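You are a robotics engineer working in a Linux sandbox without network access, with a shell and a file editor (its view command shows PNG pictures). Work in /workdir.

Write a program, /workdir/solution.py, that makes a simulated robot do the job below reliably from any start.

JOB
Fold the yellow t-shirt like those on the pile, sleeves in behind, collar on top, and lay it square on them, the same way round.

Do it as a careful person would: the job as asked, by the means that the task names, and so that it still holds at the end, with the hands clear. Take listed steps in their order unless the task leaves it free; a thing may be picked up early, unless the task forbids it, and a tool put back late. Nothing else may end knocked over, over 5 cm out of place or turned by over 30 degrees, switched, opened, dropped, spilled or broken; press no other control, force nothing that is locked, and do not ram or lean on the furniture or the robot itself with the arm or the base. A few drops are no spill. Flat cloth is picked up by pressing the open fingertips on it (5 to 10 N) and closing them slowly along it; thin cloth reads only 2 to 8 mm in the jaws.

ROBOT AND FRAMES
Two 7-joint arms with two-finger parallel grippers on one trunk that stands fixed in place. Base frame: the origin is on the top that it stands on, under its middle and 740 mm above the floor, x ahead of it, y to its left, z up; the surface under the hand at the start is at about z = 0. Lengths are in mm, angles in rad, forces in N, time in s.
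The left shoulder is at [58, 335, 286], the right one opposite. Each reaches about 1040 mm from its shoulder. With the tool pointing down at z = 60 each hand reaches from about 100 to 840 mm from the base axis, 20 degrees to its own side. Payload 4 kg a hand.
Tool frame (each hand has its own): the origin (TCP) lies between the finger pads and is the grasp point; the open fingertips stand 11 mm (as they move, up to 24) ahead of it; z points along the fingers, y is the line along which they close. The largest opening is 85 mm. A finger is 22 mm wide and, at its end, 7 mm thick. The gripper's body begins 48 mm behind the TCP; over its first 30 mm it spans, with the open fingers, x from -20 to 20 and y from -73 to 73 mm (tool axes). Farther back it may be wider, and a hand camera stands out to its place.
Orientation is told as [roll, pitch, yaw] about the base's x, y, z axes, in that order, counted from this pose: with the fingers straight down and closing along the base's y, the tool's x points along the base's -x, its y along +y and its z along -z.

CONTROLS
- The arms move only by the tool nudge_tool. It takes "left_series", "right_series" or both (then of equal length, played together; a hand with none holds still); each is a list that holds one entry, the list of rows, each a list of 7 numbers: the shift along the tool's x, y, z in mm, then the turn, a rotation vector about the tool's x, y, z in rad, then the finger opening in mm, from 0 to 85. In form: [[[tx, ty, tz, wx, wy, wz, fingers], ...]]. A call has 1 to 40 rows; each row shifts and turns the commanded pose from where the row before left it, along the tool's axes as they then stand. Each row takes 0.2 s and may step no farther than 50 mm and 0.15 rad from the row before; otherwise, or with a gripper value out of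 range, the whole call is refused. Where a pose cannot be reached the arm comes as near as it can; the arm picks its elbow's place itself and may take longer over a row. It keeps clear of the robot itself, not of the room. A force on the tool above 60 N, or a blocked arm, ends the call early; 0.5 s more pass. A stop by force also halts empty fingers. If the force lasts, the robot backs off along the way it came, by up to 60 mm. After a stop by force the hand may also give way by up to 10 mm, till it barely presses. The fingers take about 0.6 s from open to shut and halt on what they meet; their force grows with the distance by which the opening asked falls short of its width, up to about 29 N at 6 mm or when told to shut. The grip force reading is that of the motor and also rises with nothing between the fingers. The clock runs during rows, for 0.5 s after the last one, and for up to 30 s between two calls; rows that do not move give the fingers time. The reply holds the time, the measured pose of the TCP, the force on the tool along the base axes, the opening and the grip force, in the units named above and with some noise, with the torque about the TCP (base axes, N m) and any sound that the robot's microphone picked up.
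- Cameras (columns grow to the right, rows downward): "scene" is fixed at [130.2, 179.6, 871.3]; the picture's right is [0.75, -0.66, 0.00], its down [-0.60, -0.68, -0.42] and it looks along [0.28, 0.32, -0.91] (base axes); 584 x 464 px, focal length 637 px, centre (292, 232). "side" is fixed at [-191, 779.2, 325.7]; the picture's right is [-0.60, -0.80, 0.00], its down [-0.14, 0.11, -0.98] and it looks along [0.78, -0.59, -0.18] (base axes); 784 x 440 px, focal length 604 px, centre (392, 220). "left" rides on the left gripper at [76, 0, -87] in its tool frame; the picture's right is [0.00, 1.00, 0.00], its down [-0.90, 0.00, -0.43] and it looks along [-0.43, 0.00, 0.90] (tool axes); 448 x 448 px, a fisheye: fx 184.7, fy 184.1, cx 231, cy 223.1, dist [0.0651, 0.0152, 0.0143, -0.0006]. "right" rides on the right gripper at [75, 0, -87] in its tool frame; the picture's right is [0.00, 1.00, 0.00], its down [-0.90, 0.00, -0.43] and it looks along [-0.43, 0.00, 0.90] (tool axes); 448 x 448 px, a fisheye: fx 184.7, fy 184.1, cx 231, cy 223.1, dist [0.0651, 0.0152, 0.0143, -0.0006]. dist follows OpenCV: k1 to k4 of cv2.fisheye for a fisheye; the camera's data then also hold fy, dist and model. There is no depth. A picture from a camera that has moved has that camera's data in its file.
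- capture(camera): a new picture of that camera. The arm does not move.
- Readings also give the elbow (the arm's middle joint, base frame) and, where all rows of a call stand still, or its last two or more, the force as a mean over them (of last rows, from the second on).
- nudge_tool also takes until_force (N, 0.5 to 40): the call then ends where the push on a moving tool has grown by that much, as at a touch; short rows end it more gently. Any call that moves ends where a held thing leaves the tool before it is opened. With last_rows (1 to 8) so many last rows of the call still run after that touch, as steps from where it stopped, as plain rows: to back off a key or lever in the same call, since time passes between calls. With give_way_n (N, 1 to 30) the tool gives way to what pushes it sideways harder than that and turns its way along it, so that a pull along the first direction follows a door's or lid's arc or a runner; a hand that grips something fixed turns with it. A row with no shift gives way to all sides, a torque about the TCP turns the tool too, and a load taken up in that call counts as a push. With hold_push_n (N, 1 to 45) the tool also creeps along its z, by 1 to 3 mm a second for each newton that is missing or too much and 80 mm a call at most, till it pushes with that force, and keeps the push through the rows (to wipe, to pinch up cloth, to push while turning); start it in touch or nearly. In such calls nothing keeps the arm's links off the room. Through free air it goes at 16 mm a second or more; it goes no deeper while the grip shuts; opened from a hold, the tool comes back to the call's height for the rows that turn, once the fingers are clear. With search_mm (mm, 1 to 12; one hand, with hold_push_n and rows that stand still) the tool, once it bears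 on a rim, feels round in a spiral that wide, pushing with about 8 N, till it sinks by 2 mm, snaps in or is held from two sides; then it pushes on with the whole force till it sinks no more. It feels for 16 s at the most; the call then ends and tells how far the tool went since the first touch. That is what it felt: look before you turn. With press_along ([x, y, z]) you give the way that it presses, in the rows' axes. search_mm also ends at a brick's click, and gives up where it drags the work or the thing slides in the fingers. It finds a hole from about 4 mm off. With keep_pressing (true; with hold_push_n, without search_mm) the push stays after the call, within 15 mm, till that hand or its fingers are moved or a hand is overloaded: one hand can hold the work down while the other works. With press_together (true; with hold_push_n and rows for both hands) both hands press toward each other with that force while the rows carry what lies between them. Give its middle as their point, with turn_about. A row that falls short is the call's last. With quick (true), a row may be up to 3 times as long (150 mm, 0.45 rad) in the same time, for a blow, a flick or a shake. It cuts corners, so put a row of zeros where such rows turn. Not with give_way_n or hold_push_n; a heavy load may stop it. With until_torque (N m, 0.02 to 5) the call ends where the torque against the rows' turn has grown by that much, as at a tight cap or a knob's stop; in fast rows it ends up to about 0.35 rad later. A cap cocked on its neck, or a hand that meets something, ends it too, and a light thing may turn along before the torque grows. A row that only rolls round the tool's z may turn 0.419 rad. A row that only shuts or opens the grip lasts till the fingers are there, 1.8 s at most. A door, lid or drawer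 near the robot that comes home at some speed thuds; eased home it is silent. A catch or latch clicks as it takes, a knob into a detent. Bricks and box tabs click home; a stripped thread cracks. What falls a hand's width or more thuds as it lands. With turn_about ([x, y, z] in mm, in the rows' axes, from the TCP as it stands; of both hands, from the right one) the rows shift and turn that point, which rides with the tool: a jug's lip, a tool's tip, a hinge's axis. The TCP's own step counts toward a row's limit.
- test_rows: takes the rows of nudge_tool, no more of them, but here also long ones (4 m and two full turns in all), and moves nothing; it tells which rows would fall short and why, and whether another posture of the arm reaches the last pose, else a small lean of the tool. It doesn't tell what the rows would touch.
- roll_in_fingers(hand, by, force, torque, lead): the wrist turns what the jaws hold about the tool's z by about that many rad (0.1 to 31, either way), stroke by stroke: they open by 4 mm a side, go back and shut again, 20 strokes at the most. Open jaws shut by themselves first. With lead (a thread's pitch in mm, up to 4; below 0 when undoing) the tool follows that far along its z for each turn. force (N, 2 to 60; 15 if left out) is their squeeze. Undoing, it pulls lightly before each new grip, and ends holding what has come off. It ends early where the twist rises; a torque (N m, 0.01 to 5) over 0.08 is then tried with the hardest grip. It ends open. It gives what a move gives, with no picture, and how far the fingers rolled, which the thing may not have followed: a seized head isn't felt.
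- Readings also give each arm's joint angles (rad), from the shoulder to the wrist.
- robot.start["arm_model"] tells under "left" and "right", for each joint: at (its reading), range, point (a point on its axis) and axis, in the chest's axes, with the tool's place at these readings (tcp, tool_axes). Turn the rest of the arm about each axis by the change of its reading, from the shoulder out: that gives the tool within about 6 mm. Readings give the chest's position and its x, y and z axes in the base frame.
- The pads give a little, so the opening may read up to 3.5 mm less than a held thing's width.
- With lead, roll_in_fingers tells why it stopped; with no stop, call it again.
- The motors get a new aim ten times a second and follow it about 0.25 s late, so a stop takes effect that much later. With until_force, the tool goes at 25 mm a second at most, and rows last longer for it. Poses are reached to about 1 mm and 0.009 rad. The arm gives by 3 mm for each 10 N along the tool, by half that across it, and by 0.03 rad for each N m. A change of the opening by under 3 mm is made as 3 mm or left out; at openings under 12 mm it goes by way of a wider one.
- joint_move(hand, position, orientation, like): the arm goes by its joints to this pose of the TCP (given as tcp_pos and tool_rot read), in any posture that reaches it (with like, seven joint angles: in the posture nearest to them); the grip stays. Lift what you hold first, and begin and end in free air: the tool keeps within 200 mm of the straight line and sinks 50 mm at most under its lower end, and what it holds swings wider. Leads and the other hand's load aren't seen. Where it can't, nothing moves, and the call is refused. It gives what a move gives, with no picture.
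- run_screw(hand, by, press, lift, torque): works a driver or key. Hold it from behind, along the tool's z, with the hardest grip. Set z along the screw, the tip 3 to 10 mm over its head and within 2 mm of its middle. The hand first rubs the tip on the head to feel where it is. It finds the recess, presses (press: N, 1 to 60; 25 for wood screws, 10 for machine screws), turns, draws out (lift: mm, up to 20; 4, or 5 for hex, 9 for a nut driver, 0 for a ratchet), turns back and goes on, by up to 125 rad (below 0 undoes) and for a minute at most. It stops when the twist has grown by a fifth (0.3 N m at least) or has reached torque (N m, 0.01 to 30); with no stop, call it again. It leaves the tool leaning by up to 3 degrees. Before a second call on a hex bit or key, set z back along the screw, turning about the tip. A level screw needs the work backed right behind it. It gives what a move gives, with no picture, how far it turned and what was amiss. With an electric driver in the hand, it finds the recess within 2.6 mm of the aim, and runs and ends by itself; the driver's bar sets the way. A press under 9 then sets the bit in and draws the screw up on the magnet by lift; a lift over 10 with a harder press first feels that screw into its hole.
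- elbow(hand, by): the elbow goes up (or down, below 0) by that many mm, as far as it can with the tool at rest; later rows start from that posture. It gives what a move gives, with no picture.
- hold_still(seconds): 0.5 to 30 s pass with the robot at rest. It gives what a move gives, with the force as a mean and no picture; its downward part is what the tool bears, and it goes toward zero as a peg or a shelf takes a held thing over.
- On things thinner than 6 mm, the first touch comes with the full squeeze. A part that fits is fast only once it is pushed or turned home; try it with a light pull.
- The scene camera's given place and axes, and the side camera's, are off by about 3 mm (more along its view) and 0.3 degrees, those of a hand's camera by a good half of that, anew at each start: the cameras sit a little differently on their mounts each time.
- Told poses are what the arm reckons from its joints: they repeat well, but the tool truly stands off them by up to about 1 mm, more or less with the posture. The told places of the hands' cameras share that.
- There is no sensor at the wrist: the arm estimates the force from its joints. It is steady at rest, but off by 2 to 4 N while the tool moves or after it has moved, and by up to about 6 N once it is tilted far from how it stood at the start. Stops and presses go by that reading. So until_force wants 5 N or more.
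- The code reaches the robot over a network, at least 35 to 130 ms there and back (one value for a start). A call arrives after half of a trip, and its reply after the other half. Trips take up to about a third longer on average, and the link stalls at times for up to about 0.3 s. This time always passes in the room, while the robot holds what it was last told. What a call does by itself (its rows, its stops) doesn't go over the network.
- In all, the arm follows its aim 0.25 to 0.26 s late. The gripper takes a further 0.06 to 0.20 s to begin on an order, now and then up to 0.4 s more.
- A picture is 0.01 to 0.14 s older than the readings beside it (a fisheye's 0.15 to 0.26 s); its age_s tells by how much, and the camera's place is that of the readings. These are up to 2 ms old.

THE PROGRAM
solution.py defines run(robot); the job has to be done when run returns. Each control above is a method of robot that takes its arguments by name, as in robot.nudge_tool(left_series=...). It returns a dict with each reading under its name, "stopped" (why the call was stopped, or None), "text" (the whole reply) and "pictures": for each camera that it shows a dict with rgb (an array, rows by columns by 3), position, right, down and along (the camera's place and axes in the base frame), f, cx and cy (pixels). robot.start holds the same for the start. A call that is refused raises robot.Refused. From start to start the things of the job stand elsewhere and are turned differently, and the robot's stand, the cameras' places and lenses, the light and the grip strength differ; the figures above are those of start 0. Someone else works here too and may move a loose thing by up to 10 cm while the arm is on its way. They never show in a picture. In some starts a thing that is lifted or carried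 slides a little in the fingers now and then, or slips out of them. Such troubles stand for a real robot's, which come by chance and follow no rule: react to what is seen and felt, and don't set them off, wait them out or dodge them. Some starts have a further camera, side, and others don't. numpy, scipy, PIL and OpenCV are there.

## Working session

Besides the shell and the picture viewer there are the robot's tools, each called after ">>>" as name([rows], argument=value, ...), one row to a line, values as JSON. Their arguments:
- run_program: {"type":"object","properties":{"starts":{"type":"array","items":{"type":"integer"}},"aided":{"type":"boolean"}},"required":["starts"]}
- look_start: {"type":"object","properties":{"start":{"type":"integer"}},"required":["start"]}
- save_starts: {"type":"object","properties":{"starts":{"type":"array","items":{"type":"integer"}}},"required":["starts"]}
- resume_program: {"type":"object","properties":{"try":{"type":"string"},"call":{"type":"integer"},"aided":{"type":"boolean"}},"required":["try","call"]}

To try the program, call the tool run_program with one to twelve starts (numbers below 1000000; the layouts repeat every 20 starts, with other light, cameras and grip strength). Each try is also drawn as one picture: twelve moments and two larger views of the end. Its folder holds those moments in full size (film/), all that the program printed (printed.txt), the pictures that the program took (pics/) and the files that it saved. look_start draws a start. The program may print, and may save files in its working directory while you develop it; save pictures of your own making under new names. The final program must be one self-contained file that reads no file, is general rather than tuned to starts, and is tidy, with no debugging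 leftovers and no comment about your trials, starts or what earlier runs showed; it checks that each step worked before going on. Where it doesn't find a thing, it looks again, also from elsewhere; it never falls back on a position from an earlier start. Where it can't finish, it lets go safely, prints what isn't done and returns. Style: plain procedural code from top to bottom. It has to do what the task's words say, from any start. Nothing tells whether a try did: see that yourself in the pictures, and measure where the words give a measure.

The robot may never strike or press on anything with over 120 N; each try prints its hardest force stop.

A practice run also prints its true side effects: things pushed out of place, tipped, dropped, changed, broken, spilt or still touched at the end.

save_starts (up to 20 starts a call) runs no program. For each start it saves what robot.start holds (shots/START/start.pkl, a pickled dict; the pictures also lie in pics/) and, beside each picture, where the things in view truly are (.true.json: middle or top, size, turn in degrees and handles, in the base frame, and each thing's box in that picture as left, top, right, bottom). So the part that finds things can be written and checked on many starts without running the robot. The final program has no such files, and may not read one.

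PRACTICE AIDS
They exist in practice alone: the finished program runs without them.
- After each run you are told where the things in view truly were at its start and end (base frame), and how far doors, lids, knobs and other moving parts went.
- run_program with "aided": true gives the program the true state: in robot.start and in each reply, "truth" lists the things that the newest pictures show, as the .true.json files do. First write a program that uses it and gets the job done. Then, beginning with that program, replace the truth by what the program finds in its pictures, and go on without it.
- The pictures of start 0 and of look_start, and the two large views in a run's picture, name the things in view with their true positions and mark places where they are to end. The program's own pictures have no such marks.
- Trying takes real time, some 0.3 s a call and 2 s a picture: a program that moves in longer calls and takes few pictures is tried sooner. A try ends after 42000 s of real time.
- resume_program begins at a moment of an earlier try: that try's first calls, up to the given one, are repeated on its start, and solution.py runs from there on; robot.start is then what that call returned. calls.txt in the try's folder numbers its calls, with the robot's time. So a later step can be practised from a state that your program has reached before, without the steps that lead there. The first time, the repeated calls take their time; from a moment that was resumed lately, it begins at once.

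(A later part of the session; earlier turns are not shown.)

>>> run_program(starts=[143,163,140,145,146,148,152,159,156,154,157,158])

```text
start 143: the program ran to its end; ended at 171 s after 107 calls; force stops 0; side effects: none; picture: runs/015_start143/film.png
truly, at the start (base frame, mm): yellow t-shirt middle [495.0, -416.0, 2.0], its own corners (two of the hem, then the upper outer ends) [[717.0, -375.0, 2.0], [520.0, -191.0, 4.0], [282.0, -338.0, 3.0], [588.0, -623.0, 3.0]], the middle of its top edge [385.0, -534.0, 2.0], 100% lying open; folded blue t-shirt middle [269.0, -84.0, 30.0], turned 113.0 degrees; folded green t-shirt middle [260.0, -87.0, 10.0], turned 110.0 degrees
truly, at the end (base frame, mm): yellow t-shirt middle [278.0, -86.0, 53.0], its own corners (two of the hem, then the upper outer ends) [[225.0, -156.0, 48.0], [198.0, -76.0, 50.0], [249.0, -127.0, 46.0], [226.0, -76.0, 56.0]], the middle of its top edge [197.0, -124.0, 42.0], 29% lying open; folded blue t-shirt middle [269.0, -84.0, 30.0], turned 112.0 degrees; folded green t-shirt middle [260.0, -87.0, 10.0], turned 110.0 degrees
The t-shirt lies folded on the pile; its edges are within 9 mm of the pile's.

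start 163: the program ran to its end; ended at 166 s after 110 calls; force stops 0; side effects: none; picture: runs/015_start163/film.png
truly, at the start (base frame, mm): yellow t-shirt middle [495.0, -416.0, 2.0], its own corners (two of the hem, then the upper outer ends) [[717.0, -375.0, 2.0], [521.0, -191.0, 4.0], [282.0, -338.0, 3.0], [588.0, -623.0, 3.0]], the middle of its top edge [385.0, -534.0, 2.0], 100% lying open; folded blue t-shirt middle [269.0, -84.0, 30.0], turned 113.0 degrees; folded green t-shirt middle [261.0, -86.0, 10.0], turned 110.0 degrees
truly, at the end (base frame, mm): yellow t-shirt middle [274.0, -78.0, 52.0], its own corners (two of the hem, then the upper outer ends) [[227.0, -142.0, 51.0], [189.0, -67.0, 47.0], [249.0, -124.0, 47.0], [228.0, -84.0, 52.0]], the middle of its top edge [189.0, -108.0, 42.0], 31% lying open; folded blue t-shirt middle [269.0, -84.0, 30.0], turned 113.0 degrees; folded green t-shirt middle [261.0, -86.0, 10.0], turned 110.0 degrees
The t-shirt lies folded on the pile; its edges are within 9 mm of the pile's.

start 140: the program ran to its end; ended at 173 s after 107 calls; force stops 0; side effects: none; picture: runs/015_start140/film.png
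truly, at the start (base frame, mm): yellow t-shirt middle [484.0, 409.0, 2.0], its own corners (two of the hem, then the upper outer ends) [[426.0, 627.0, 2.0], [258.0, 417.0, 4.0], [422.0, 191.0, 3.0], [683.0, 517.0, 3.0]], the middle of its top edge [610.0, 308.0, 2.0], 100% lying open; folded blue t-shirt middle [147.0, 190.0, 30.0], turned -140.0 degrees; folded green t-shirt middle [152.0, 183.0, 10.0], turned -143.0 degrees
truly, at the end (base frame, mm): yellow t-shirt middle [147.0, 197.0, 49.0], its own corners (two of the hem, then the upper outer ends) [[253.0, 185.0, 25.0], [144.0, 111.0, 48.0], [192.0, 193.0, 51.0], [259.0, 206.0, 18.0]], the middle of its top edge [183.0, 109.0, 42.0], 34% lying open; folded blue t-shirt middle [147.0, 190.0, 30.0], turned -140.0 degrees; folded green t-shirt middle [152.0, 183.0, 10.0], turned -143.0 degrees
Not done: the t-shirt lies on the pile, but its edges are off by [24.  9.  3.  9.] mm

start 145: the program ran to its end; ended at 177 s after 108 calls; force stops 0; side effects: none; picture: runs/015_start145/film.png
truly, at the start (base frame, mm): yellow t-shirt middle [468.0, 392.0, 2.0], its own corners (two of the hem, then the upper outer ends) [[424.0, 614.0, 2.0], [243.0, 415.0, 4.0], [392.0, 179.0, 3.0], [673.0, 488.0, 3.0]], the middle of its top edge [587.0, 284.0, 2.0], 100% lying open; folded blue t-shirt middle [211.0, 119.0, 30.0], turned -168.0 degrees; folded green t-shirt middle [217.0, 114.0, 10.0], turned -171.0 degrees
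truly, at the end (base frame, mm): yellow t-shirt middle [209.0, 128.0, 53.0], its own corners (two of the hem, then the upper outer ends) [[271.0, 62.0, 50.0], [153.0, 37.0, 47.0], [241.0, 100.0, 51.0], [185.0, 77.0, 52.0]], the middle of its top edge [231.0, 44.0, 42.0], 30% lying open; folded blue t-shirt middle [211.0, 119.0, 30.0], turned -168.0 degrees; folded green t-shirt middle [217.0, 114.0, 10.0], turned -171.0 degrees
The t-shirt lies folded on the pile; its edges are within 7 mm of the pile's.

start 146: the program ran to its end; ended at 173 s after 112 calls; force stops 0; side effects: none; picture: runs/015_start146/film.png
truly, at the start (base frame, mm): yellow t-shirt middle [471.0, -297.0, 2.0], its own corners (two of the hem, then the upper outer ends) [[693.0, -252.0, 2.0], [493.0, -72.0, 4.0], [257.0, -222.0, 3.0], [567.0, -502.0, 3.0]], the middle of its top edge [363.0, -417.0, 2.0], 100% lying open; folded blue t-shirt middle [242.0, -6.0, 30.0], turned 112.0 degrees; folded green t-shirt middle [233.0, -9.0, 10.0], turned 110.0 degrees
truly, at the end (base frame, mm): yellow t-shirt middle [245.0, -13.0, 53.0], its own corners (two of the hem, then the upper outer ends) [[209.0, -117.0, 44.0], [163.0, -7.0, 49.0], [203.0, -32.0, 45.0], [182.0, -27.0, 52.0]], the middle of its top edge [162.0, -41.0, 41.0], 30% lying open; folded blue t-shirt middle [242.0, -6.0, 30.0], turned 112.0 degrees; folded green t-shirt middle [233.0, -9.0, 10.0], turned 110.0 degrees
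The t-shirt lies folded on the pile; its edges are within 17 mm of the pile's.

start 148: the program ran to its end; ended at 263 s after 164 calls; force stops 0; side effects: none; picture: runs/015_start148/film.png
truly, at the start (base frame, mm): yellow t-shirt middle [480.0, 410.0, 2.0], its own corners (two of the hem, then the upper outer ends) [[472.0, 636.0, 2.0], [262.0, 469.0, 4.0], [371.0, 211.0, 3.0], [698.0, 472.0, 3.0]], the middle of its top edge [580.0, 284.0, 2.0], 100% lying open; folded blue t-shirt middle [178.0, 178.0, 30.0], turned -167.0 degrees; folded green t-shirt middle [184.0, 172.0, 10.0], turned -169.0 degrees
truly, at the end (base frame, mm): yellow t-shirt middle [179.0, 183.0, 55.0], its own corners (two of the hem, then the upper outer ends) [[224.0, 150.0, 54.0], [148.0, 126.0, 48.0], [217.0, 121.0, 49.0], [256.0, 178.0, 41.0]], the middle of its top edge [197.0, 95.0, 46.0], 31% lying open; folded blue t-shirt middle [178.0, 178.0, 30.0], turned -167.0 degrees; folded green t-shirt middle [184.0, 172.0, 10.0], turned -169.0 degrees
The t-shirt lies folded on the pile; its edges are within 15 mm of the pile's.

start 152: the program ran to its end; ended at 73 s after 51 calls; force stops 0; side effects: none; picture: runs/015_start152/film.png
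truly, at the start (base frame, mm): yellow t-shirt middle [405.0, 433.0, 2.0], its own corners (two of the hem, then the upper outer ends) [[412.0, 659.0, 2.0], [191.0, 505.0, 4.0], [283.0, 241.0, 3.0], [627.0, 480.0, 3.0]], the middle of its top edge [497.0, 300.0, 2.0], 100% lying open; folded blue t-shirt middle [180.0, 107.0, 30.0], turned -166.0 degrees; folded green t-shirt middle [185.0, 101.0, 10.0], turned -169.0 degrees
truly, at the end (base frame, mm): yellow t-shirt middle [455.0, 310.0, 10.0], its own corners (two of the hem, then the upper outer ends) [[365.0, 477.0, 12.0], [288.0, 362.0, 2.0], [464.0, 212.0, 1.0], [631.0, 361.0, 3.0]], the middle of its top edge [570.0, 217.0, 6.0], 59% lying open; folded blue t-shirt middle [180.0, 107.0, 30.0], turned -166.0 degrees; folded green t-shirt middle [185.0, 101.0, 10.0], turned -169.0 degrees
Not done: the t-shirt lies crumpled

start 159: the program ran to its end; ended at 250 s after 150 calls; force stops 0; side effects: none; picture: runs/015_start159/film.png
truly, at the start (base frame, mm): yellow t-shirt middle [432.0, 446.0, 2.0], its own corners (two of the hem, then the upper outer ends) [[391.0, 669.0, 2.0], [207.0, 473.0, 4.0], [353.0, 234.0, 3.0], [639.0, 539.0, 3.0]], the middle of its top edge [549.0, 336.0, 2.0], 100% lying open; folded blue t-shirt middle [199.0, 165.0, 30.0], turned -119.0 degrees; folded green t-shirt middle [213.0, 168.0, 10.0], turned -122.0 degrees
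truly, at the end (base frame, mm): yellow t-shirt middle [183.0, 172.0, 54.0], its own corners (two of the hem, then the upper outer ends) [[266.0, 206.0, 46.0], [155.0, 221.0, 45.0], [230.0, 53.0, 32.0], [170.0, 136.0, 57.0]], the middle of its top edge [305.0, 188.0, 46.0], 32% lying open; folded blue t-shirt middle [199.0, 166.0, 30.0], turned -119.0 degrees; folded green t-shirt middle [213.0, 168.0, 10.0], turned -122.0 degrees
The t-shirt lies folded on the pile; its edges are within 16 mm of the pile's.

start 156: the program ran to its end; ended at 178 s after 109 calls; force stops 0; side effects: none; picture: runs/015_start156/film.png
truly, at the start (base frame, mm): yellow t-shirt middle [353.0, 476.0, 2.0], its own corners (two of the hem, then the upper outer ends) [[313.0, 699.0, 2.0], [128.0, 503.0, 4.0], [273.0, 264.0, 3.0], [560.0, 568.0, 3.0]], the middle of its top edge [470.0, 366.0, 2.0], 100% lying open; folded blue t-shirt middle [141.0, 123.0, 30.0], turned -116.0 degrees; folded green t-shirt middle [154.0, 127.0, 10.0], turned -119.0 degrees
truly, at the end (base frame, mm): yellow t-shirt middle [130.0, 126.0, 52.0], its own corners (two of the hem, then the upper outer ends) [[219.0, 147.0, 52.0], [183.0, 79.0, 50.0], [192.0, 139.0, 47.0], [149.0, 82.0, 55.0]], the middle of its top edge [212.0, 81.0, 42.0], 30% lying open; folded blue t-shirt middle [141.0, 123.0, 30.0], turned -116.0 degrees; folded green t-shirt middle [154.0, 127.0, 10.0], turned -119.0 degrees
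The t-shirt lies folded on the pile; its edges are within 3 mm of the pile's.

start 154: the program ran to its end; ended at 188 s after 109 calls; force stops 0; side effects: none; picture: runs/015_start154/film.png
truly, at the start (base frame, mm): yellow t-shirt middle [303.0, -176.0, 2.0], its own corners (two of the hem, then the upper outer ends) [[529.0, -178.0, 2.0], [371.0, 40.0, 4.0], [109.0, -58.0, 3.0], [354.0, -397.0, 3.0]], the middle of its top edge [172.0, -270.0, 2.0], 100% lying open
truly, at the end (base frame, mm): yellow t-shirt middle [117.0, 150.0, 53.0], its own corners (two of the hem, then the upper outer ends) [[109.0, 57.0, 47.0], [41.0, 123.0, 49.0], [72.0, 127.0, 53.0], [68.0, 139.0, 59.0]], the middle of its top edge [64.0, 76.0, 42.0], 29% lying open; folded blue t-shirt middle [111.0, 145.0, 30.0], turned 143.0 degrees; folded green t-shirt middle [111.0, 132.0, 10.0], turned 141.0 degrees
The t-shirt lies folded on the pile; its edges are within 3 mm of the pile's.

start 157: the program ran to its end; ended at 174 s after 108 calls; force stops 0; side effects: none; picture: runs/015_start157/film.png
truly, at the start (base frame, mm): yellow t-shirt middle [411.0, 402.0, 2.0], its own corners (two of the hem, then the upper outer ends) [[401.0, 628.0, 2.0], [192.0, 458.0, 4.0], [304.0, 202.0, 3.0], [629.0, 465.0, 3.0]], the middle of its top edge [512.0, 277.0, 2.0], 100% lying open; folded blue t-shirt middle [184.0, 82.0, 30.0], turned -99.0 degrees; folded green t-shirt middle [190.0, 85.0, 10.0], turned -102.0 degrees
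truly, at the end (base frame, mm): yellow t-shirt middle [177.0, 88.0, 52.0], its own corners (two of the hem, then the upper outer ends) [[251.0, 124.0, 47.0], [243.0, 37.0, 55.0], [235.0, 59.0, 51.0], [219.0, 65.0, 52.0]], the middle of its top edge [271.0, 86.0, 42.0], 32% lying open; folded blue t-shirt middle [183.0, 82.0, 30.0], turned -99.0 degrees; folded green t-shirt middle [190.0, 85.0, 10.0], turned -102.0 degrees
The t-shirt lies folded on the pile; its edges are within 16 mm of the pile's.

start 158: the program ran to its end; ended at 169 s after 107 calls; force stops 0; side effects: none; picture: runs/015_start158/film.png
truly, at the start (base frame, mm): yellow t-shirt middle [555.0, -351.0, 2.0], its own corners (two of the hem, then the upper outer ends) [[780.0, -320.0, 2.0], [592.0, -128.0, 4.0], [347.0, -263.0, 3.0], [639.0, -562.0, 3.0]], the middle of its top edge [440.0, -463.0, 2.0], 100% lying open; folded blue t-shirt middle [249.0, -65.0, 30.0], turned 157.0 degrees; folded green t-shirt middle [253.0, -78.0, 10.0], turned 154.0 degrees
truly, at the end (base frame, mm): yellow t-shirt middle [250.0, -59.0, 52.0], its own corners (two of the hem, then the upper outer ends) [[253.0, -137.0, 52.0], [180.0, -105.0, 47.0], [249.0, -120.0, 52.0], [212.0, -90.0, 53.0]], the middle of its top edge [219.0, -144.0, 42.0], 30% lying open; folded blue t-shirt middle [249.0, -65.0, 30.0], turned 157.0 degrees; folded green t-shirt middle [253.0, -78.0, 10.0], turned 154.0 degrees
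The t-shirt lies folded on the pile; its edges are within 9 mm of the pile's.
```

```bash
cd /workdir; grep -H '!!' runs/015_*/log.txt | cut -c1-220; python dev/true_outline.py f.png $(cd runs; ls -d 015_*)
```

```text
runs/015_start154/log.txt:    !! [183] left hand out of reach, approached as far as the arm can: row 5 (row 5: the arm would meet the robot's body; short by 36.0 mm and 0.052 rad)
runs/015_start156/log.txt:    !! [173] right hand out of reach, approached as far as the arm can: row 6 (row 6: the arm would meet the robot's body; short by 17.0 mm and 0.035 rad)
start140  L [62 89 98 98 93] R [-46  -2  21  49  76] | L+18 R-5 T+9 B-6 175x182 
start143  L [90 90 93 95 94] R [61 68 68 70 73] | L+14 R-8 T+6 B+5 168x188 
start145  L [78 80 86 91 91] R [ 52 -31 -31 -31 -31] | L+10 R-25 T-2 B+23 148x199 
start146 pile2 L [ 74  83  93 103 107] R [65 68 69 74 75] | L+26 R-6 T+13 B-5 183x186 
start148 slip5 L [73 82 87 87 76] R [  18   21   31 -118 -118] | L+6 R-45 T+7 B+22 124x207 Traceback (most recent call last):
  File "/workdir/dev/true_outline.py", line 19, in <module>
    L=b.rim(pts[0][1],-pts[0][0],marks); R=b.rim(pts[1][1],pts[1][0],marks)
  File "/workdir/dev/main.py", line 335, in rim
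    return np.array([out[np.abs(along - mark) < 3].max(initial=out.min()) for mark in marks])
                                                               ~~~~~~~^^
    return umr_minimum(a, axis, None, out, keepdims, initial, where)
ValueError: zero-size array to reduction operation minimum which has no identity
```

View /workdir/pics/f.png

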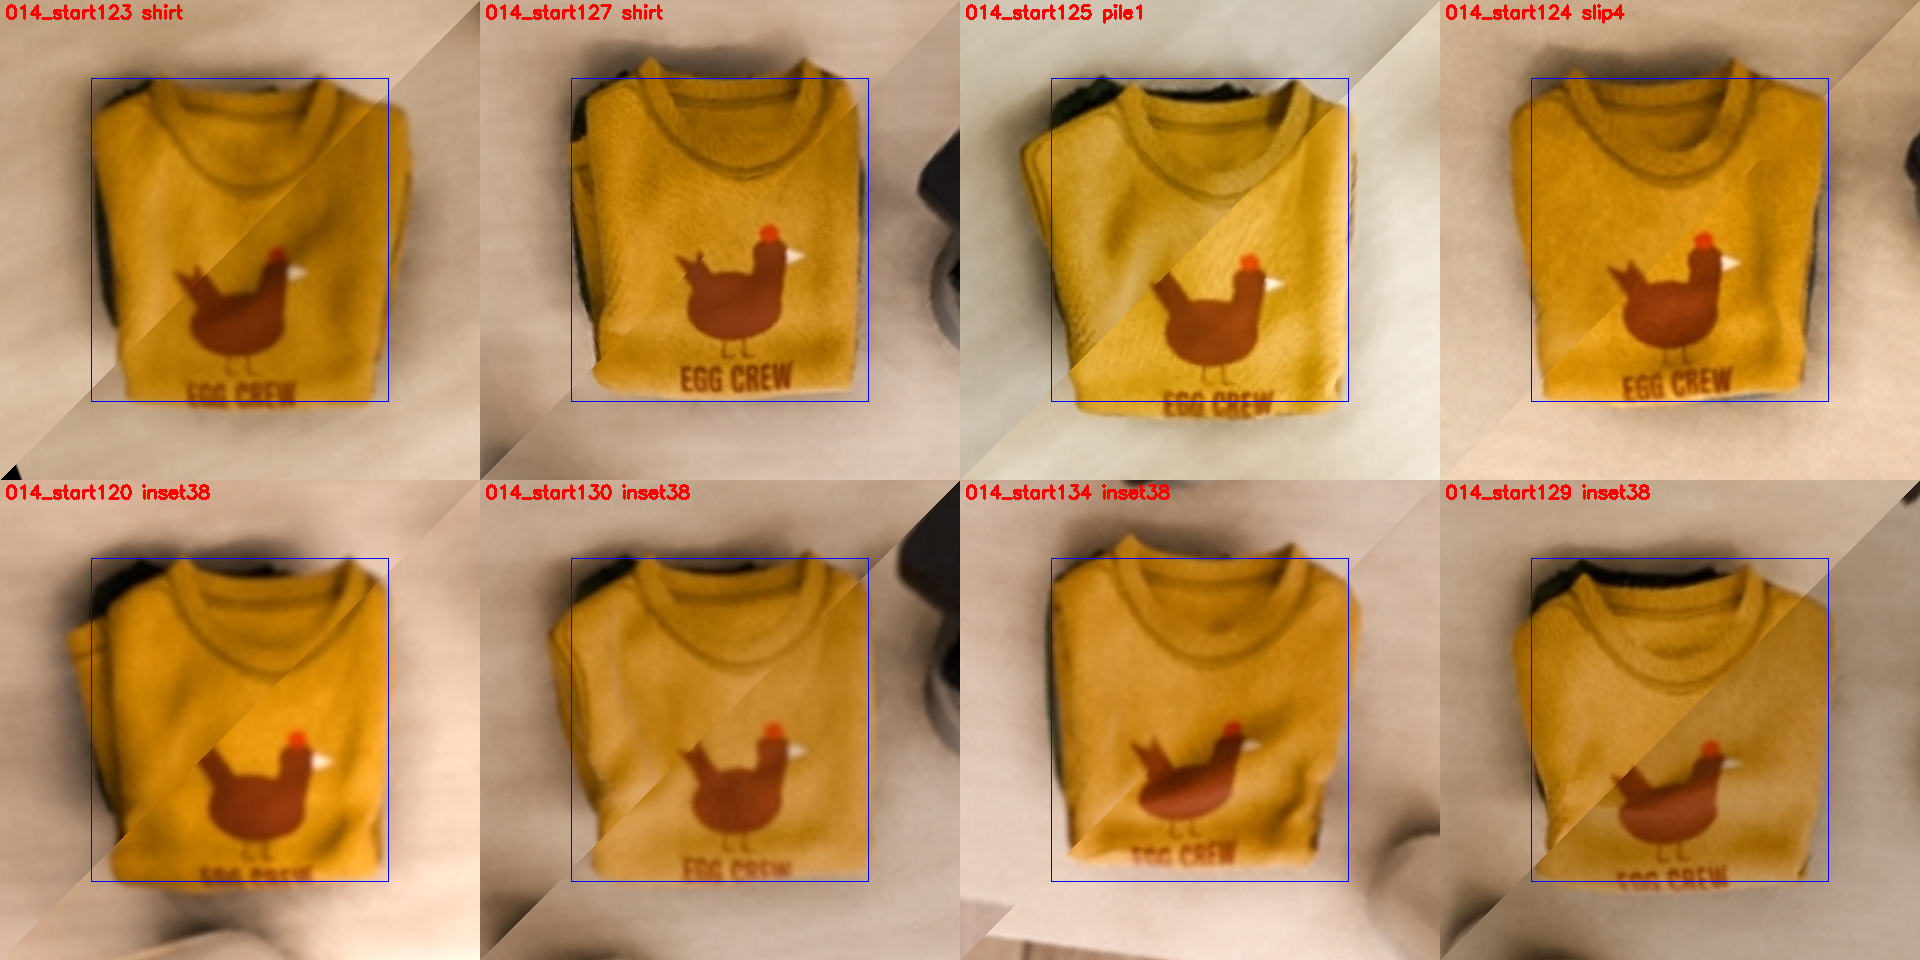

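```bash
cd /workdir; cat dev/true_outline.py; cat dev/sides.py; ls runs/015_start140/pics/*.png | tail -12
```

```text
import sys, glob, json, os, re, cv2, numpy as np
sys.path.insert(0,'/workdir/dev')
from vis import loadpic, truth, ortho
import main as b
# usage: true_outline.py out run... : outline from the views above two opposite corners, in the true pile's frame
def pile_of(n):
    p=truth(n%20).get('folded blue t-shirt')
    if p is None: return np.array([111,145,0.]), np.radians(143+90)
    return b.flat(p['centre']), np.radians(p['yaw']+90)
ims=[]
for run in sys.argv[2:]:
    n=int(run.split('start')[1]); c,a=pile_of(n); up=b.toward(a); r=np.cross(up,b.UP)
    fs=sorted(glob.glob(f'/workdir/runs/{run}/pics/*_[lr]*.png'))[-3:]
    K=0.55; N=480; px=lambda x,y:(int(N/2+x/K),int(N/2-y/K))
    views=[ortho(loadpic(f),c,r,-up,N,N,K,z=54) for f in fs]
    ms=[b.largest_patch(b.yellow_cells(cv2.GaussianBlur(v.astype(np.float32),(0,0),1.2))) for v in views]
    pts=[((np.nonzero(m)[1]-N/2)*K,(N/2-np.nonzero(m)[0])*K) for m in ms]
    marks=[-70,-35,0,35,62]
    L=b.rim(pts[0][1],-pts[0][0],marks); R=b.rim(pts[1][1],pts[1][0],marks)
    Lm,Rm=-pts[0][0].min(),pts[1][0].max(); T=pts[0][1].max(); B=-pts[1][1].min()
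    log=open(f'/workdir/runs/{run}/log.txt').read()
    par=' '.join(re.findall(r'# (?:TAPER|PAR) (.*)',log))
    tz=''
    ts=[l for l in log.split('\n') if l.startswith('T ')]
    if ts:
        for t in json.loads(ts[-1][2:]):
            if t['name'].startswith('yellow'):
                f=lambda p:[int(round((np.array(p)-c)@r)),int(round((np.array(p)-c)@up))]
                tz='top %d mid %s neck %s own %s'%(t['top_z'],f(t['centre']),f(t['neck']),[f(p) for p in t['own_corners']])
    print(run[-8:],par,'L',L.round().astype(int),'R',R.round().astype(int),'| L%+.0f R%+.0f T%+.0f B%+.0f %.0fx%.0f'%(Lm-81.5,Rm-81.5,T-89,B-89,Lm+Rm,T+B),tz)
    yy,xx=np.mgrid[:N,:N]
    rgb=np.where((xx+yy<N)[...,None],views[0],views[1]); m=ms[0]
    im=np.clip(rgb[:,:,::-1]*(200/max(np.percentile(views[0][...,0][m],70),1)),0,255).astype(np.uint8).copy()
    cv2.rectangle(im,px(-81.5,89),px(81.5,-89),(255,0,0),1)
    cv2.putText(im,run+' '+par,(5,18),0,0.6,(0,0,255),2); ims.append(im)
while len(ims)%4 and len(ims)>4: ims.append(ims[0]*0)
cv2.imwrite('/workdir/pics/'+sys.argv[1],np.vstack([np.hstack(ims[i:i+4]) for i in range(0,len(ims),4)]))
import sys, glob, cv2, numpy as np
sys.path.insert(0,'/workdir/dev')
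from vis import loadpic, truth
import main as b
# usage: sides.py out idx run... : crop of a side picture round the pile
def pile_of(n):
    p=truth(n%20).get('folded blue t-shirt')
    return np.array([111,145,0.]) if p is None else b.flat(p['centre'])
ims=[]; idx=int(sys.argv[2])
for run in sys.argv[3:]:
    n=int(run.split('start')[1]); fs=sorted(glob.glob(f'/workdir/runs/{run}/pics/*_side.png'))
    if not fs: continue
    p=loadpic(fs[idx]); c=pile_of(n)+50*b.UP
    u,v=b.pixel_of(p,c[None]); d=(c-np.array(p['position']))@np.array(p['along']); s=p['f']/d
    K=2.0/s
    M=np.array([[K,0,320-K*u[0]],[0,K,200-K*v[0]]])
    im=cv2.warpAffine(np.ascontiguousarray(p['rgb'][:,:,::-1]),M,(640,340),flags=cv2.INTER_CUBIC)
    cv2.putText(im,run,(5,20),0,0.6,(0,0,255),2); ims.append(im)
while len(ims)%3: ims.append(ims[0]*0)
cv2.imwrite('/workdir/pics/'+sys.argv[1],np.vstack([np.hstack(ims[i:i+3]) for i in range(0,len(ims),3)]))
runs/015_start140/pics/102_scene.png
runs/015_start140/pics/103_left.png
runs/015_start140/pics/104_right.png
runs/015_start140/pics/112_right.png
runs/015_start140/pics/113_side.png
runs/015_start140/pics/116_right.png
runs/015_start140/pics/120_right.png
runs/015_start140/pics/123_right.png
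runs/015_start140/pics/124_scene.png
runs/015_start140/pics/125_scene.png
runs/015_start140/pics/126_left.png
runs/015_start140/pics/127_right.png
```

```bash
cd /workdir; sed -i "s#\*_\[lr\]\*.png'))\[-3:\]#*_[lr]*.png'))[-5:-2] if run>='015' else sorted(glob.glob(f'/workdir/runs/{run}/pics/*_[lr]*.png'))[-3:]#" dev/true_outline.py
python dev/true_outline.py f.png $(cd runs; ls -d 015_* | grep -v 152)
```

```text
start140  L [ 75  91 105 117 106] R [78 83 88 89 91] | L+36 R+9 T+8 B+4 208x190 
start143  L [79 82 87 92 92] R [63 70 70 72 70] | L+11 R-9 T+4 B+2 165x184 
start145  L [71 76 82 86 89] R [76 80 86 91 86] | L+7 R+10 T-2 B+7 180x183 
start146 pile2 L [ 73  80  92 100 105] R [67 68 69 73 75] | L+24 R-6 T+11 B-7 180x182 
start148 slip5 L [ 70  88 101 102  79] R [69 72 72 79 84] | L+23 R+3 T+5 B+2 189x185 
start154  L [74 78 84 87 90] R [67 72 74 76 70] | L+9 R-4 T+11 B-4 167x185 
start156  L [69 74 82 84 83] R [76 77 78 85 86] | L+4 R+5 T+5 B+2 172x185 
start157  L [74 79 89 96 97] R [85 85 80 84 73] | L+16 R+4 T+9 B+2 183x190 
start158  L [69 75 80 84 86] R [75 81 85 92 94] | L+5 R+12 T+7 B-0 180x184 
start159 slip2 L [67 83 91 76 69] R [59 67 75 93 99] | L+10 R+18 T+16 B+13 190x206 
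start163  L [70 75 80 85 85] R [78 82 89 91 92] | L+5 R+11 T+3 B+3 179x184 
```

View /workdir/pics/f.png

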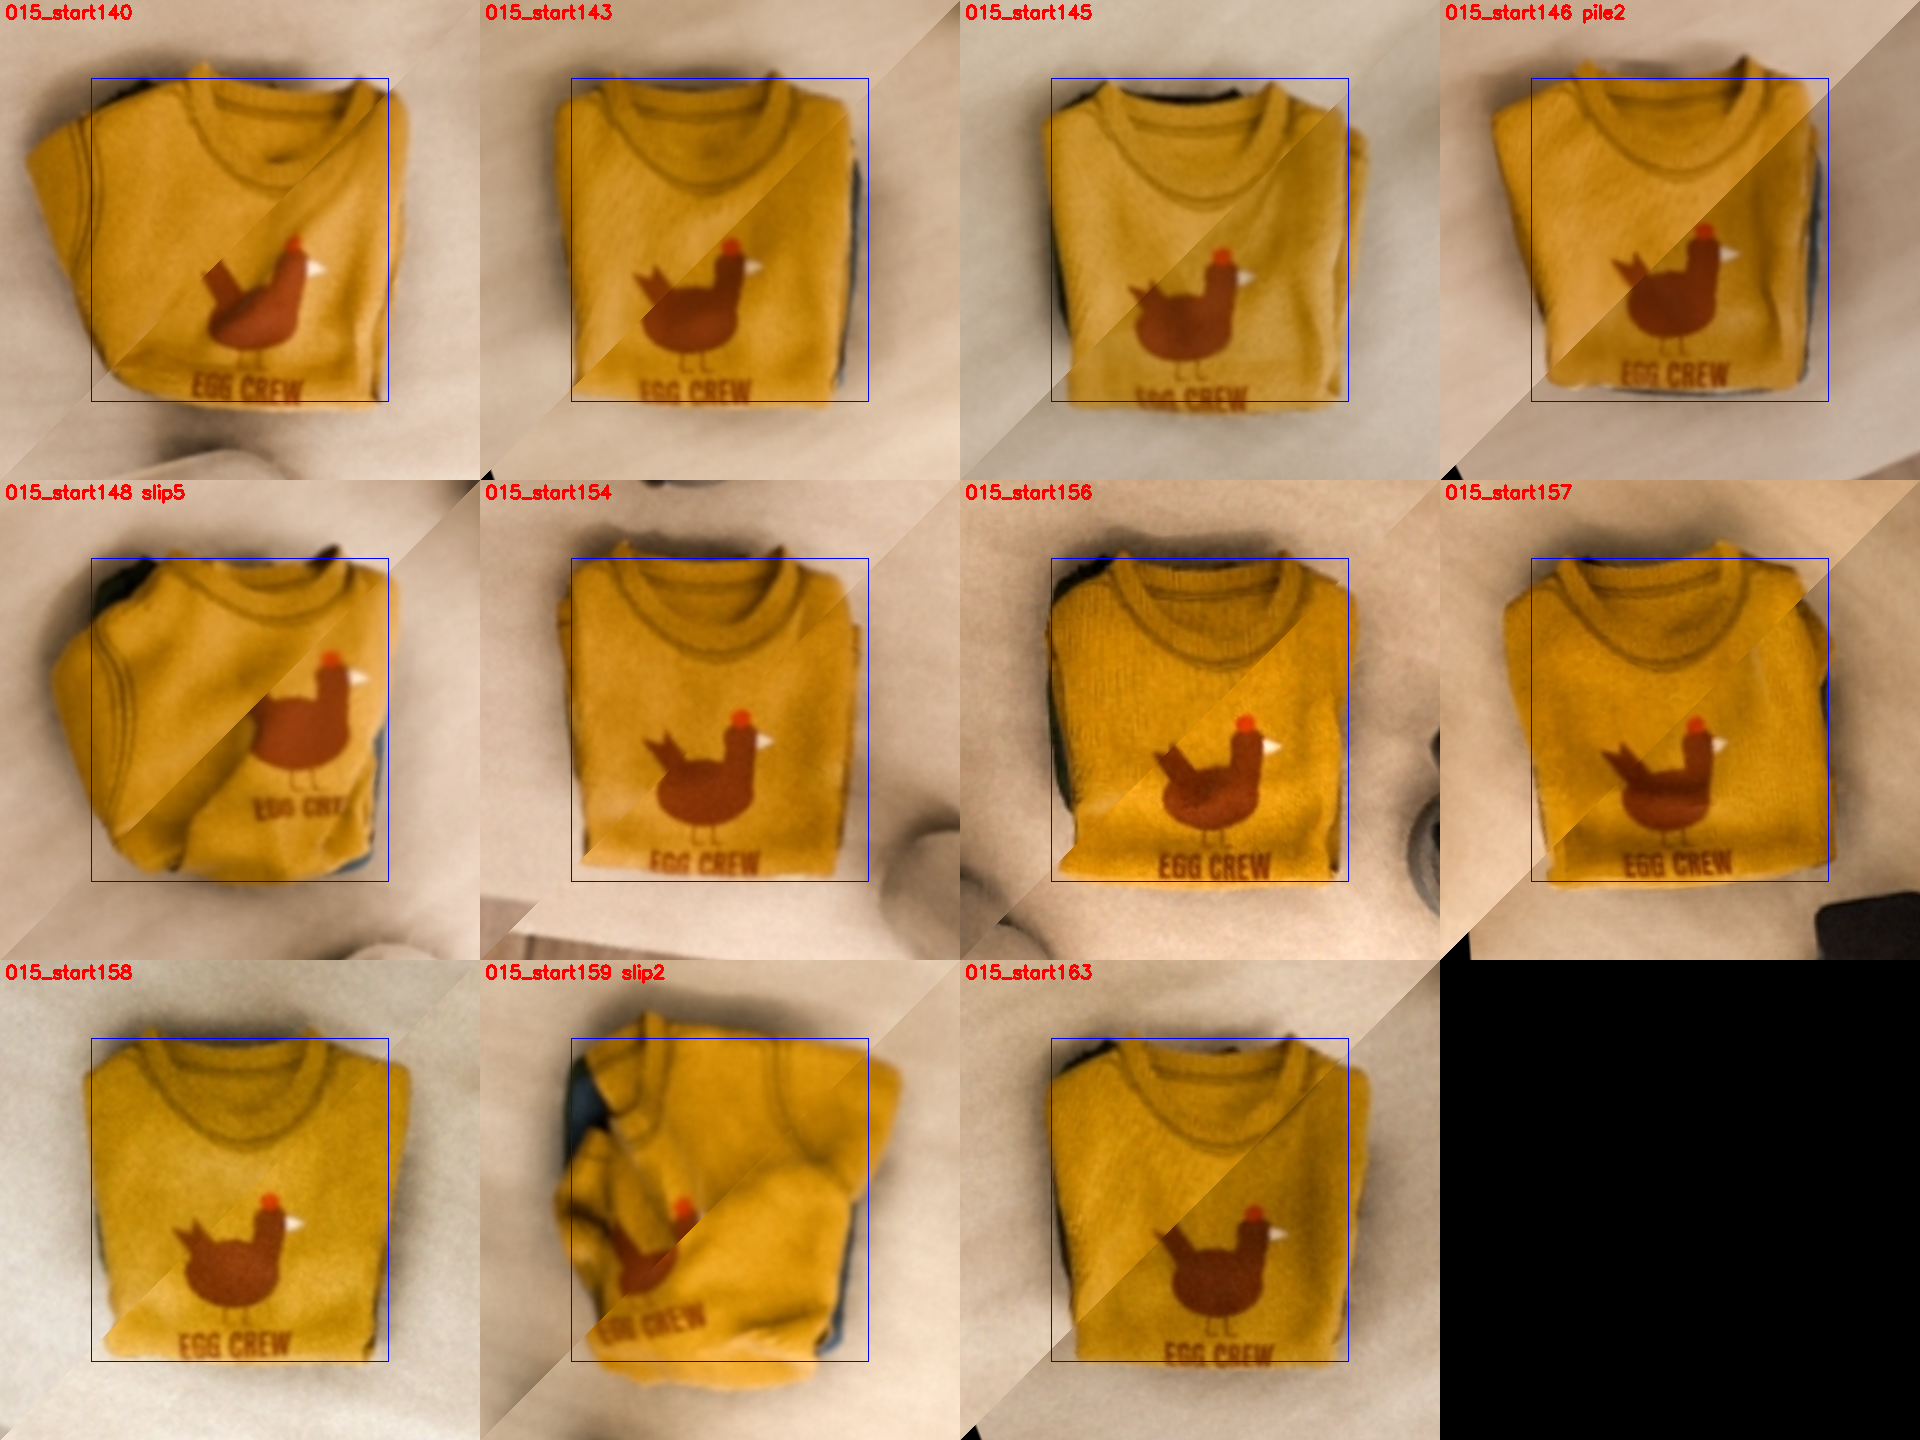

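```bash
cd /workdir; for r in 015_start*; do :; done; for r in runs/013_* runs/014_* runs/015_*; do echo "$(basename $r) $(grep -h '# PAR' $r/log.txt | cut -c7-) | $(grep -h '# look_at_shirt' $r/log.txt | tail -1 | sed 's/.*len/len/') | $(grep -h '# take_hold' $r/log.txt | tail -1 | cut -c13-) $(grep -h '# follow' $r/log.txt | tail -2 | cut -c10- | tr '\n' ' ') | $(grep -h '# misfit' $r/log.txt | cut -c10-)"; done; grep -v '^T' runs/015_start140/log.txt | cut -c1-210 | tail -42
```

```text
013_start100 (32, 32) | len 348 L [70. 70. 72.] R [75. 75. 72.] max 72 76 | (True, [7.6, 7.6]) (True, 10, [7.2, 6.8]) (True, 17, [7.6, 6.8])  | [ 2.  8. 10.  2.]
013_start113 (32, 32) | len 349 L [63. 65. 73.] R [73. 73. 71.] max 73 74 | (True, [6.9, 6.0]) (True, 10, [6.9, 4.8]) (True, 17, [6.9, 4.8])  | [ 4.  0. -1.  6.]
013_start115 (32, 32) | len 348 L [65. 67. 69.] R [74. 76. 74.] max 70 77 | (True, [6.8, 7.6]) (True, 10, [6.5, 7.6]) (True, 17, [6.5, 7.6])  | [ 6.  3. -2.  6.]
013_start119 (32, 32) | len 349 L [71. 72. 76.] R [75. 73. 68.] max 76 75 | (True, [7.9, 7.6]) (True, 10, [7.2, 6.8]) (True, 17, [7.2, 6.8])  | [ 3.  2. -2.  6.]
013_start60 (24, 24) | len 345 L [70. 72. 76.] R [73. 73. 66.] max 76 74 | (True, [5.9, 6.7]) (True, 10, [5.9, 6.7]) (True, 17, [5.3, 6.7])  | [ 21. -11.   5.   4.]
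013_start73 (24, 24) | len 347 L [70. 71. 71.] R [72. 75. 73.] max 72 76 | (True, [5.9, 7.3]) (True, 10, [5.9, 6.3]) (True, 17, [5.9, 6.3])  | [14.  3. -1.  9.]
013_start75 (24, 24) | len 347 L [75. 75. 74.] R [70. 69. 68.] max 76 70 | (True, [7.3, 7.7]) (True, 10, [7.3, 7.3]) (True, 17, [7.3, 7.3])  | [ 0.  1. -0.  6.]
013_start79 (24, 24) | len 352 L [82. 86. 84.] R [67. 71. 68.] max 86 71 | (True, [6.0, 8.0]) (True, 10, [6.0, 7.6]) (True, 17, [4.8, 7.6])  | [11.  8.  1.  2.]
013_start80 (16, 34) | len 346 L [67. 68. 74.] R [81. 78. 72.] max 74 82 | (True, [6.7, 6.3]) (True, 10, [6.3, 6.1]) (True, 17, [6.3, 6.1])  | [11.  2.  2.  5.]
013_start93 (16, 34) | len 349 L [67. 69. 69.] R [73. 76. 78.] max 71 79 | (True, [7.9, 7.9]) (True, 10, [7.9, 7.7]) (True, 17, [7.9, 7.7])  | [ 7. -3.  0.  6.]
013_start95 (16, 34) | len 348 L [63. 68. 72.] R [70. 74. 74.] max 73 75 | (True, [7.2, 7.7]) (True, 10, [6.7, 6.7]) (True, 17, [6.7, 7.2])  | [ 2.  7. -3.  6.]
013_start99 (16, 34) | len 348 L [69. 67. 72.] R [79. 76. 69.] max 73 80 | (True, [8.0, 7.2]) (True, 10, [7.6, 6.8]) (True, 17, [7.6, 6.8])  | [7. 2. 5. 4.]
014_start120 inset38 | len 351 L [83. 84. 85.] R [63. 65. 66.] max 86 67 | (True, [7.6, 7.6]) (True, 10, [6.9, 6.9]) (True, 17, [6.9, 6.9])  | [ 8.  1.  3. -1.]
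014_start123 shirt | len 348 L [64. 66. 69.] R [76. 78. 79.] max 69 80 | (True, [6.5, 7.6]) (True, 10, [5.9, 7.2]) (True, 17, [5.9, 8.5])  | [3. 8. 2. 3.]
014_start124 slip4 | len 349 L [70. 72. 73.] R [77. 77. 74.] max 73 78 | (True, [8.0, 8.4]) (True, 10, [4.9, 7.7]) (True, 17, [5.2, 8.0])  | [ 9.  4. -2.  9.]
014_start125 pile1 | len 347 L [76. 79. 82.] R [68. 71. 71.] max 82 72 | (True, [6.8, 7.2]) (True, 10, [6.1, 6.8]) (True, 17, [5.3, 6.8])  | [12.  5.  1.  4.]
014_start126 pile2 | len 348 L [70. 70. 72.] R [74. 74. 73.] max 72 75 | (True, [8.4, 8.4]) (True, 10, [7.3, 7.3]) (True, 17, [7.3, 7.3])  | [  4.   1. -24.   3.]
014_start127 shirt | len 345 L [75. 73. 74.] R [71. 68. 65.] max 76 72 | (True, [7.3, 7.3]) (True, 10, [6.6, 7.3]) (True, 17, [6.6, 7.3])  | [ 0. -4. -2.  6.]
014_start129 inset38 | len 350 L [64. 69. 74.] R [77. 80. 77.] max 74 80 | (True, [5.2, 6.8]) (True, 10, [5.2, 6.0]) (True, 17, [5.2, 6.0])  | [ 9.  0.  1. -2.]
014_start130 inset38 | len 343 L [81. 81. 80.] R [67. 70. 70.] max 83 71 | (True, [7.6, 5.6]) (True, 10, [6.8, 5.6]) (True, 17, [6.8, 5.6])  | [16.  1.  2.  2.]
014_start132 slip1 | len 343 L [116.  97. 145.] R [62. 52. 71.] max 161 86 | (False, [27.9, 27.9]) (True, 3, [3.2, 4.4])  | 
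014_start134 inset38 | len 347 L [70. 72. 74.] R [66. 67. 70.] max 74 71 | (True, [6.8, 6.0]) (True, 10, [6.5, 6.0]) (True, 17, [6.0, 6.0])  | [-4.  8. -7. 13.]
014_start136 slip3 | len 348 L [74. 74. 75.] R [75. 73. 70.] max 75 75 | (True, [8.5, 8.1]) (True, 10, [7.0, 0.0]) (True, 17, [7.0, 0.0])  | [  7. -29.  -2.  25.]
014_start139 slip2 | len 337 L [32. 30. 51.] R [92. 84. 73.] max 55 98 | (False, [28.1, 27.6]) (True, 5, [6.9, 2.8]) (True, 11, [6.4, 2.8])  | 
015_start140  | len 352 L [68. 68. 75.] R [81. 78. 72.] max 75 82 | (True, [6.2, 8.2]) (True, 10, [6.2, 8.2]) (True, 17, [6.2, 8.2])  | [24.  9.  3.  9.]
015_start143  | len 344 L [66. 65. 68.] R [80. 81. 79.] max 69 81 | (True, [7.7, 6.5]) (True, 10, [7.1, 6.5]) (True, 17, [7.7, 6.5])  | [ 9. -8.  1.  3.]
015_start145  | len 347 L [68. 69. 76.] R [82. 77. 67.] max 77 83 | (True, [5.5, 6.8]) (True, 10, [5.5, 6.8]) (True, 17, [5.5, 6.8])  | [ 7.  5.  4. -0.]
015_start146 pile2 | len 350 L [59. 61. 70.] R [83. 82. 75.] max 70 85 | (True, [7.5, 6.7]) (True, 10, [7.2, 5.5]) (True, 17, [7.2, 6.4])  | [17. -4. -4.  6.]
015_start148 slip5 | len 350 L [54. 59. 72.] R [75. 80. 75.] max 86 90 | (True, [6.3, 6.3]) (True, 10, [6.3, 6.3]) (True, 17, [4.5, 6.3])  | [15. -0.  3.  4.]
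015_start152 slip1 | len 312 L [ 88.  73. 103.] R [102.  84. 102.] max 106 114 | (True, [3.9, 4.8]) (True, 5, [3.9, 0.0]) (True, 11, [3.9, 0.0])  | 
015_start154  | len 344 L [65. 63. 69.] R [88. 84. 78.] max 69 89 | (True, [7.7, 6.7]) (True, 10, [7.7, 6.7]) (True, 17, [7.0, 6.7])  | [ 3. -1. -0.  3.]
015_start156  | len 346 L [77. 77. 77.] R [71. 70. 68.] max 78 72 | (True, [6.5, 6.5]) (True, 10, [6.5, 6.5]) (True, 17, [6.5, 6.5])  | [-1.  3.  1.  1.]
015_start157  | len 342 L [68. 69. 70.] R [88. 89. 75.] max 72 90 | (True, [7.8, 6.5]) (True, 10, [7.1, 6.5]) (True, 17, [7.1, 6.5])  | [16.  0.  2. 13.]
015_start158  | len 349 L [65. 67. 67.] R [80. 82. 81.] max 68 82 | (True, [6.7, 7.8]) (True, 10, [6.7, 7.8]) (True, 17, [6.7, 7.8])  | [ 3.  9. -0.  3.]
015_start159 slip2 | len 340 L [76. 87. 88.] R [22. 34. 55.] max 90 56 | (True, [3.9, 5.1]) (True, 10, [3.5, 5.1]) (True, 17, [3.5, 5.1])  | [ 2. 16. 10. 14.]
015_start163  | len 350 L [71. 75. 76.] R [72. 74. 74.] max 76 75 | (True, [8.0, 7.6]) (True, 10, [8.0, 7.6]) (True, 17, [8.4, 8.4])  | [5. 9. 1. 4.]
# follow (True, 5, [3.1, 4.7])
[94.9] move<follow<fold_sides real 1001 | l [416, 440, 10] y-1.10 l0.29 Fz1.0 w3.1 q137=-0.3,0.0,1.5 | r [552, 165, 10] y2.04 l0.10 Fz1.1 w4.7 q137=0.8,0.1,1.3
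# follow (True, 11, [3.1, 4.7])
[97.8] move<let_go<fold_sides real 1029 | l [428, 447, 96] y-1.10 l0.24 Fz-0.8 w28.5 q137=-0.3,-0.0,1.5 | r [566, 173, 95] y2.04 l0.05 Fz1.0 w27.7 q137=0.8,0.1,1.3
[101.3] move<park<look_at_shirt real 1032 | l [428, 447, 96] y-1.10 l0.24 Fz-0.8 w28.5 q137=-0.3,-0.0,1.5 | r [345, -48, 200] y0.78 l0.00 Fz0.9 w84.6 q137=1.1,0.4,0.1
[103.8] move<look_over<look_at_shirt real 1034 | l [338, 279, 289] y-0.18 l0.00 Fz0.2 w85.0 q137=0.1,-0.0,0.0 | r [345, -48, 200] y0.78 l0.00 Fz0.9 w84.6 q137=1.1,0.4,0.1
[104.8] look_over<look_at_shirt<fold_sides real 1034 | l [338, 279, 289] y-0.18 l0.00 Fz0.1 w85.0 q137=0.1,-0.0,0.0 | r [345, -48, 201] y0.78 l0.00 Fz0.9 w84.6 q137=1.1,0.4,0.1
# look_at_shirt origin [367. 428.] up -64.4 len 352 L [68. 68. 75.] R [81. 78. 72.] max 75 82
[108.1] move<park<do_job real 1038 | l [343, 611, 201] y0.79 l0.00 Fz-0.4 w85.0 q137=-0.4,0.5,0.2 | r [345, -48, 200] y0.78 l0.00 Fz0.9 w84.6 q137=1.1,0.4,0.1
[110.8] move<look_over<look_at_pile real 1040 | l [343, 611, 201] y0.79 l0.00 Fz-0.3 w85.0 q137=-0.4,0.5,0.2 | r [133, 118, 222] y1.41 l0.00 Fz0.1 w84.6 q137=1.5,0.2,0.1
[111.8] look_over<look_at_pile<do_job real 1041 | l [343, 611, 201] y0.79 l0.00 Fz-0.1 w85.0 q137=-0.4,0.5,0.2 | r [133, 118, 222] y1.41 l0.00 Fz-0.2 w84.6 q137=1.5,0.2,0.1
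# look_at_pile middle [144. 193.] dir -139.7 size 166 177 top 39
[117.8] move<park<take_hold real 1049 | l [343, 611, 201] y0.79 l0.00 Fz-0.1 w85.0 q137=-0.4,0.5,0.2 | r [342, -49, 199] y0.78 l0.01 Fz1.0 w84.6 q137=1.1,0.4,0.2
[121.0] move<take_hold<lay_on_pile real 1052 | l [469, 296, 98] y0.44 l0.39 Fz1.0 w44.1 q137=0.1,0.2,-0.2 | r [343, -48, 199] y0.78 l0.01 Fz1.5 w84.6 q137=1.1,0.4,0.2
[124.1] move<take_hold<lay_on_pile real 1054 | l [469, 296, 98] y0.44 l0.39 Fz0.9 w44.1 q137=0.1,0.2,-0.2 | r [397, 257, 100] y0.45 l0.24 Fz-0.7 w44.1 q137=1.3,0.5,-0.5
[125.8] move<take_hold<lay_on_pile real 1056 | l [472, 293, 50] y0.45 l0.41 Fz0.8 w44.1 q137=0.1,0.2,-0.2 | r [398, 258, 51] y0.44 l0.25 Fz-0.1 w44.1 q137=1.3,0.5,-0.5
# has_moved False
[127.0] move<take_hold<lay_on_pile real 1066 | l [471, 293, 8] y0.44 l0.41 Fz1.8 w44.1 q137=0.1,0.2,-0.2 | r [397, 259, 8] y0.45 l0.25 Fz0.4 w44.1 q137=1.3,0.4,-0.5
[136.9] take_hold<lay_on_pile<do_job real 1204 | l [471, 293, 8] y0.44 l0.41 Fz8.6 w7.0 q137=0.1,0.2,-0.2 | r [400, 261, 7] y0.45 l0.25 Fz7.5 w8.2 q137=1.3,0.4,-0.5
[138.6] move<follow<take_hold real 1223 | l [470, 293, 37] y0.44 l0.40 Fz1.3 w6.2 q137=0.1,0.2,-0.2 | r [395, 258, 33] y0.45 l0.25 Fz0.3 w8.2 q137=1.3,0.4,-0.5
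[139.4] move<follow<take_hold real 1231 | l [472, 294, 40] y0.45 l0.39 Fz0.8 w6.2 q137=0.1,0.2,-0.2 | r [397, 258, 40] y0.45 l0.25 Fz-0.5 w8.2 q137=1.3,0.4,-0.5
# follow (True, 2, [6.2, 8.2])
# take_hold (True, [6.2, 8.2])
[145.2] move<follow<lay_on_pile real 1290 | l [252, 128, 224] y0.70 l0.39 Fz-0.6 w6.2 q137=0.4,0.0,-0.9 | r [190, 74, 226] y0.70 l0.26 Fz-0.2 w8.2 q137=1.8,0.5,-0.7
# follow (True, 10, [6.2, 8.2])
[149.5] move<follow<lay_on_pile real 1340 | l [132, 271, 55] y0.71 l0.60 Fz2.2 w6.2 q137=0.1,0.2,-0.3 | r [69, 218, 56] y0.70 l0.26 Fz2.0 w8.2 q137=1.8,0.3,-0.7
# follow (True, 17, [6.2, 8.2])
# has_moved False
[152.2] move<let_go<lay_on_pile real 1369 | l [125, 280, 139] y0.70 l0.62 Fz1.0 w27.7 q137=0.3,0.2,-0.7 | r [61, 226, 139] y0.70 l0.35 Fz-0.1 w28.1 q137=1.8,0.3,-0.7
[153.4] move<misfit<do_job real 1370 | l [196, 351, 199] y0.70 l0.62 Fz0.6 w27.7 q137=0.2,0.3,-0.5 | r [61, 226, 139] y0.70 l0.35 Fz-0.1 w28.1 q137=1.8,0.3,-0.7
[156.3] move<park<misfit real 1371 | l [344, 610, 199] y0.78 l0.00 Fz0.7 w85.0 q137=-0.4,0.5,0.2 | r [61, 226, 139] y0.70 l0.35 Fz-0.1 w28.1 q137=1.8,0.3,-0.7
[159.0] move<park<misfit real 1373 | l [344, 609, 199] y0.78 l0.00 Fz0.8 w85.0 q137=-0.4,0.5,0.2 | r [344, -48, 199] y0.78 l0.00 Fz1.2 w85.0 q137=1.1,0.4,0.2
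[161.0] move<look_over<misfit real 1374 | l [344, 609, 199] y0.78 l0.00 Fz0.9 w85.0 q137=-0.4,0.5,0.2 | r [131, 118, 229] y1.41 l0.00 Fz1.1 w85.0 q137=1.5,0.2,0.1
[162.0] look_over<misfit<do_job real 1374 | l [344, 610, 199] y0.78 l0.00 Fz0.9 w85.0 q137=-0.4,0.5,0.2 | r [132, 118, 228] y1.41 l0.00 Fz1.5 w85.0 q137=1.5,0.2,0.1
# misfit [24.  9.  3.  9.]
[164.1] move<look_over<do_job real 1377 | l [344, 609, 199] y0.78 l0.00 Fz0.9 w85.0 q137=-0.4,0.5,0.2 | r [235, 109, 220] y1.19 l0.00 Fz-0.1 w85.0 q137=1.4,0.2,0.1
[165.1] look_over<do_job<run real 1377 | l [344, 610, 199] y0.78 l0.00 Fz0.9 w85.0 q137=-0.4,0.5,0.2 | r [235, 109, 220] y1.19 l0.00 Fz0.0 w85.0 q137=1.4,0.2,0.1
[167.7] move<look_over<do_job real 1379 | l [344, 609, 199] y0.78 l0.00 Fz0.9 w85.0 q137=-0.4,0.5,0.2 | r [31, 131, 219] y1.64 l0.00 Fz0.4 w85.0 q137=1.7,0.1,0.0
[168.8] look_over<do_job<run real 1379 | l [344, 609, 199] y0.78 l0.00 Fz0.8 w85.0 q137=-0.4,0.5,0.2 | r [31, 131, 219] y1.64 l0.00 Fz0.3 w85.0 q137=1.7,0.1,0.0
[171.1] move<look_over<do_job real 1381 | l [344, 610, 199] y0.78 l0.00 Fz1.0 w85.0 q137=-0.4,0.5,0.2 | r [124, -1, 219] y1.38 l0.00 Fz1.1 w85.0 q137=1.5,0.1,0.0
[172.2] look_over<do_job<run real 1382 | l [344, 610, 199] y0.78 l0.00 Fz1.1 w85.0 q137=-0.4,0.5,0.2 | r [124, -1, 219] y1.38 l0.00 Fz1.0 w85.0 q137=1.5,0.1,0.0
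# has_moved False
```

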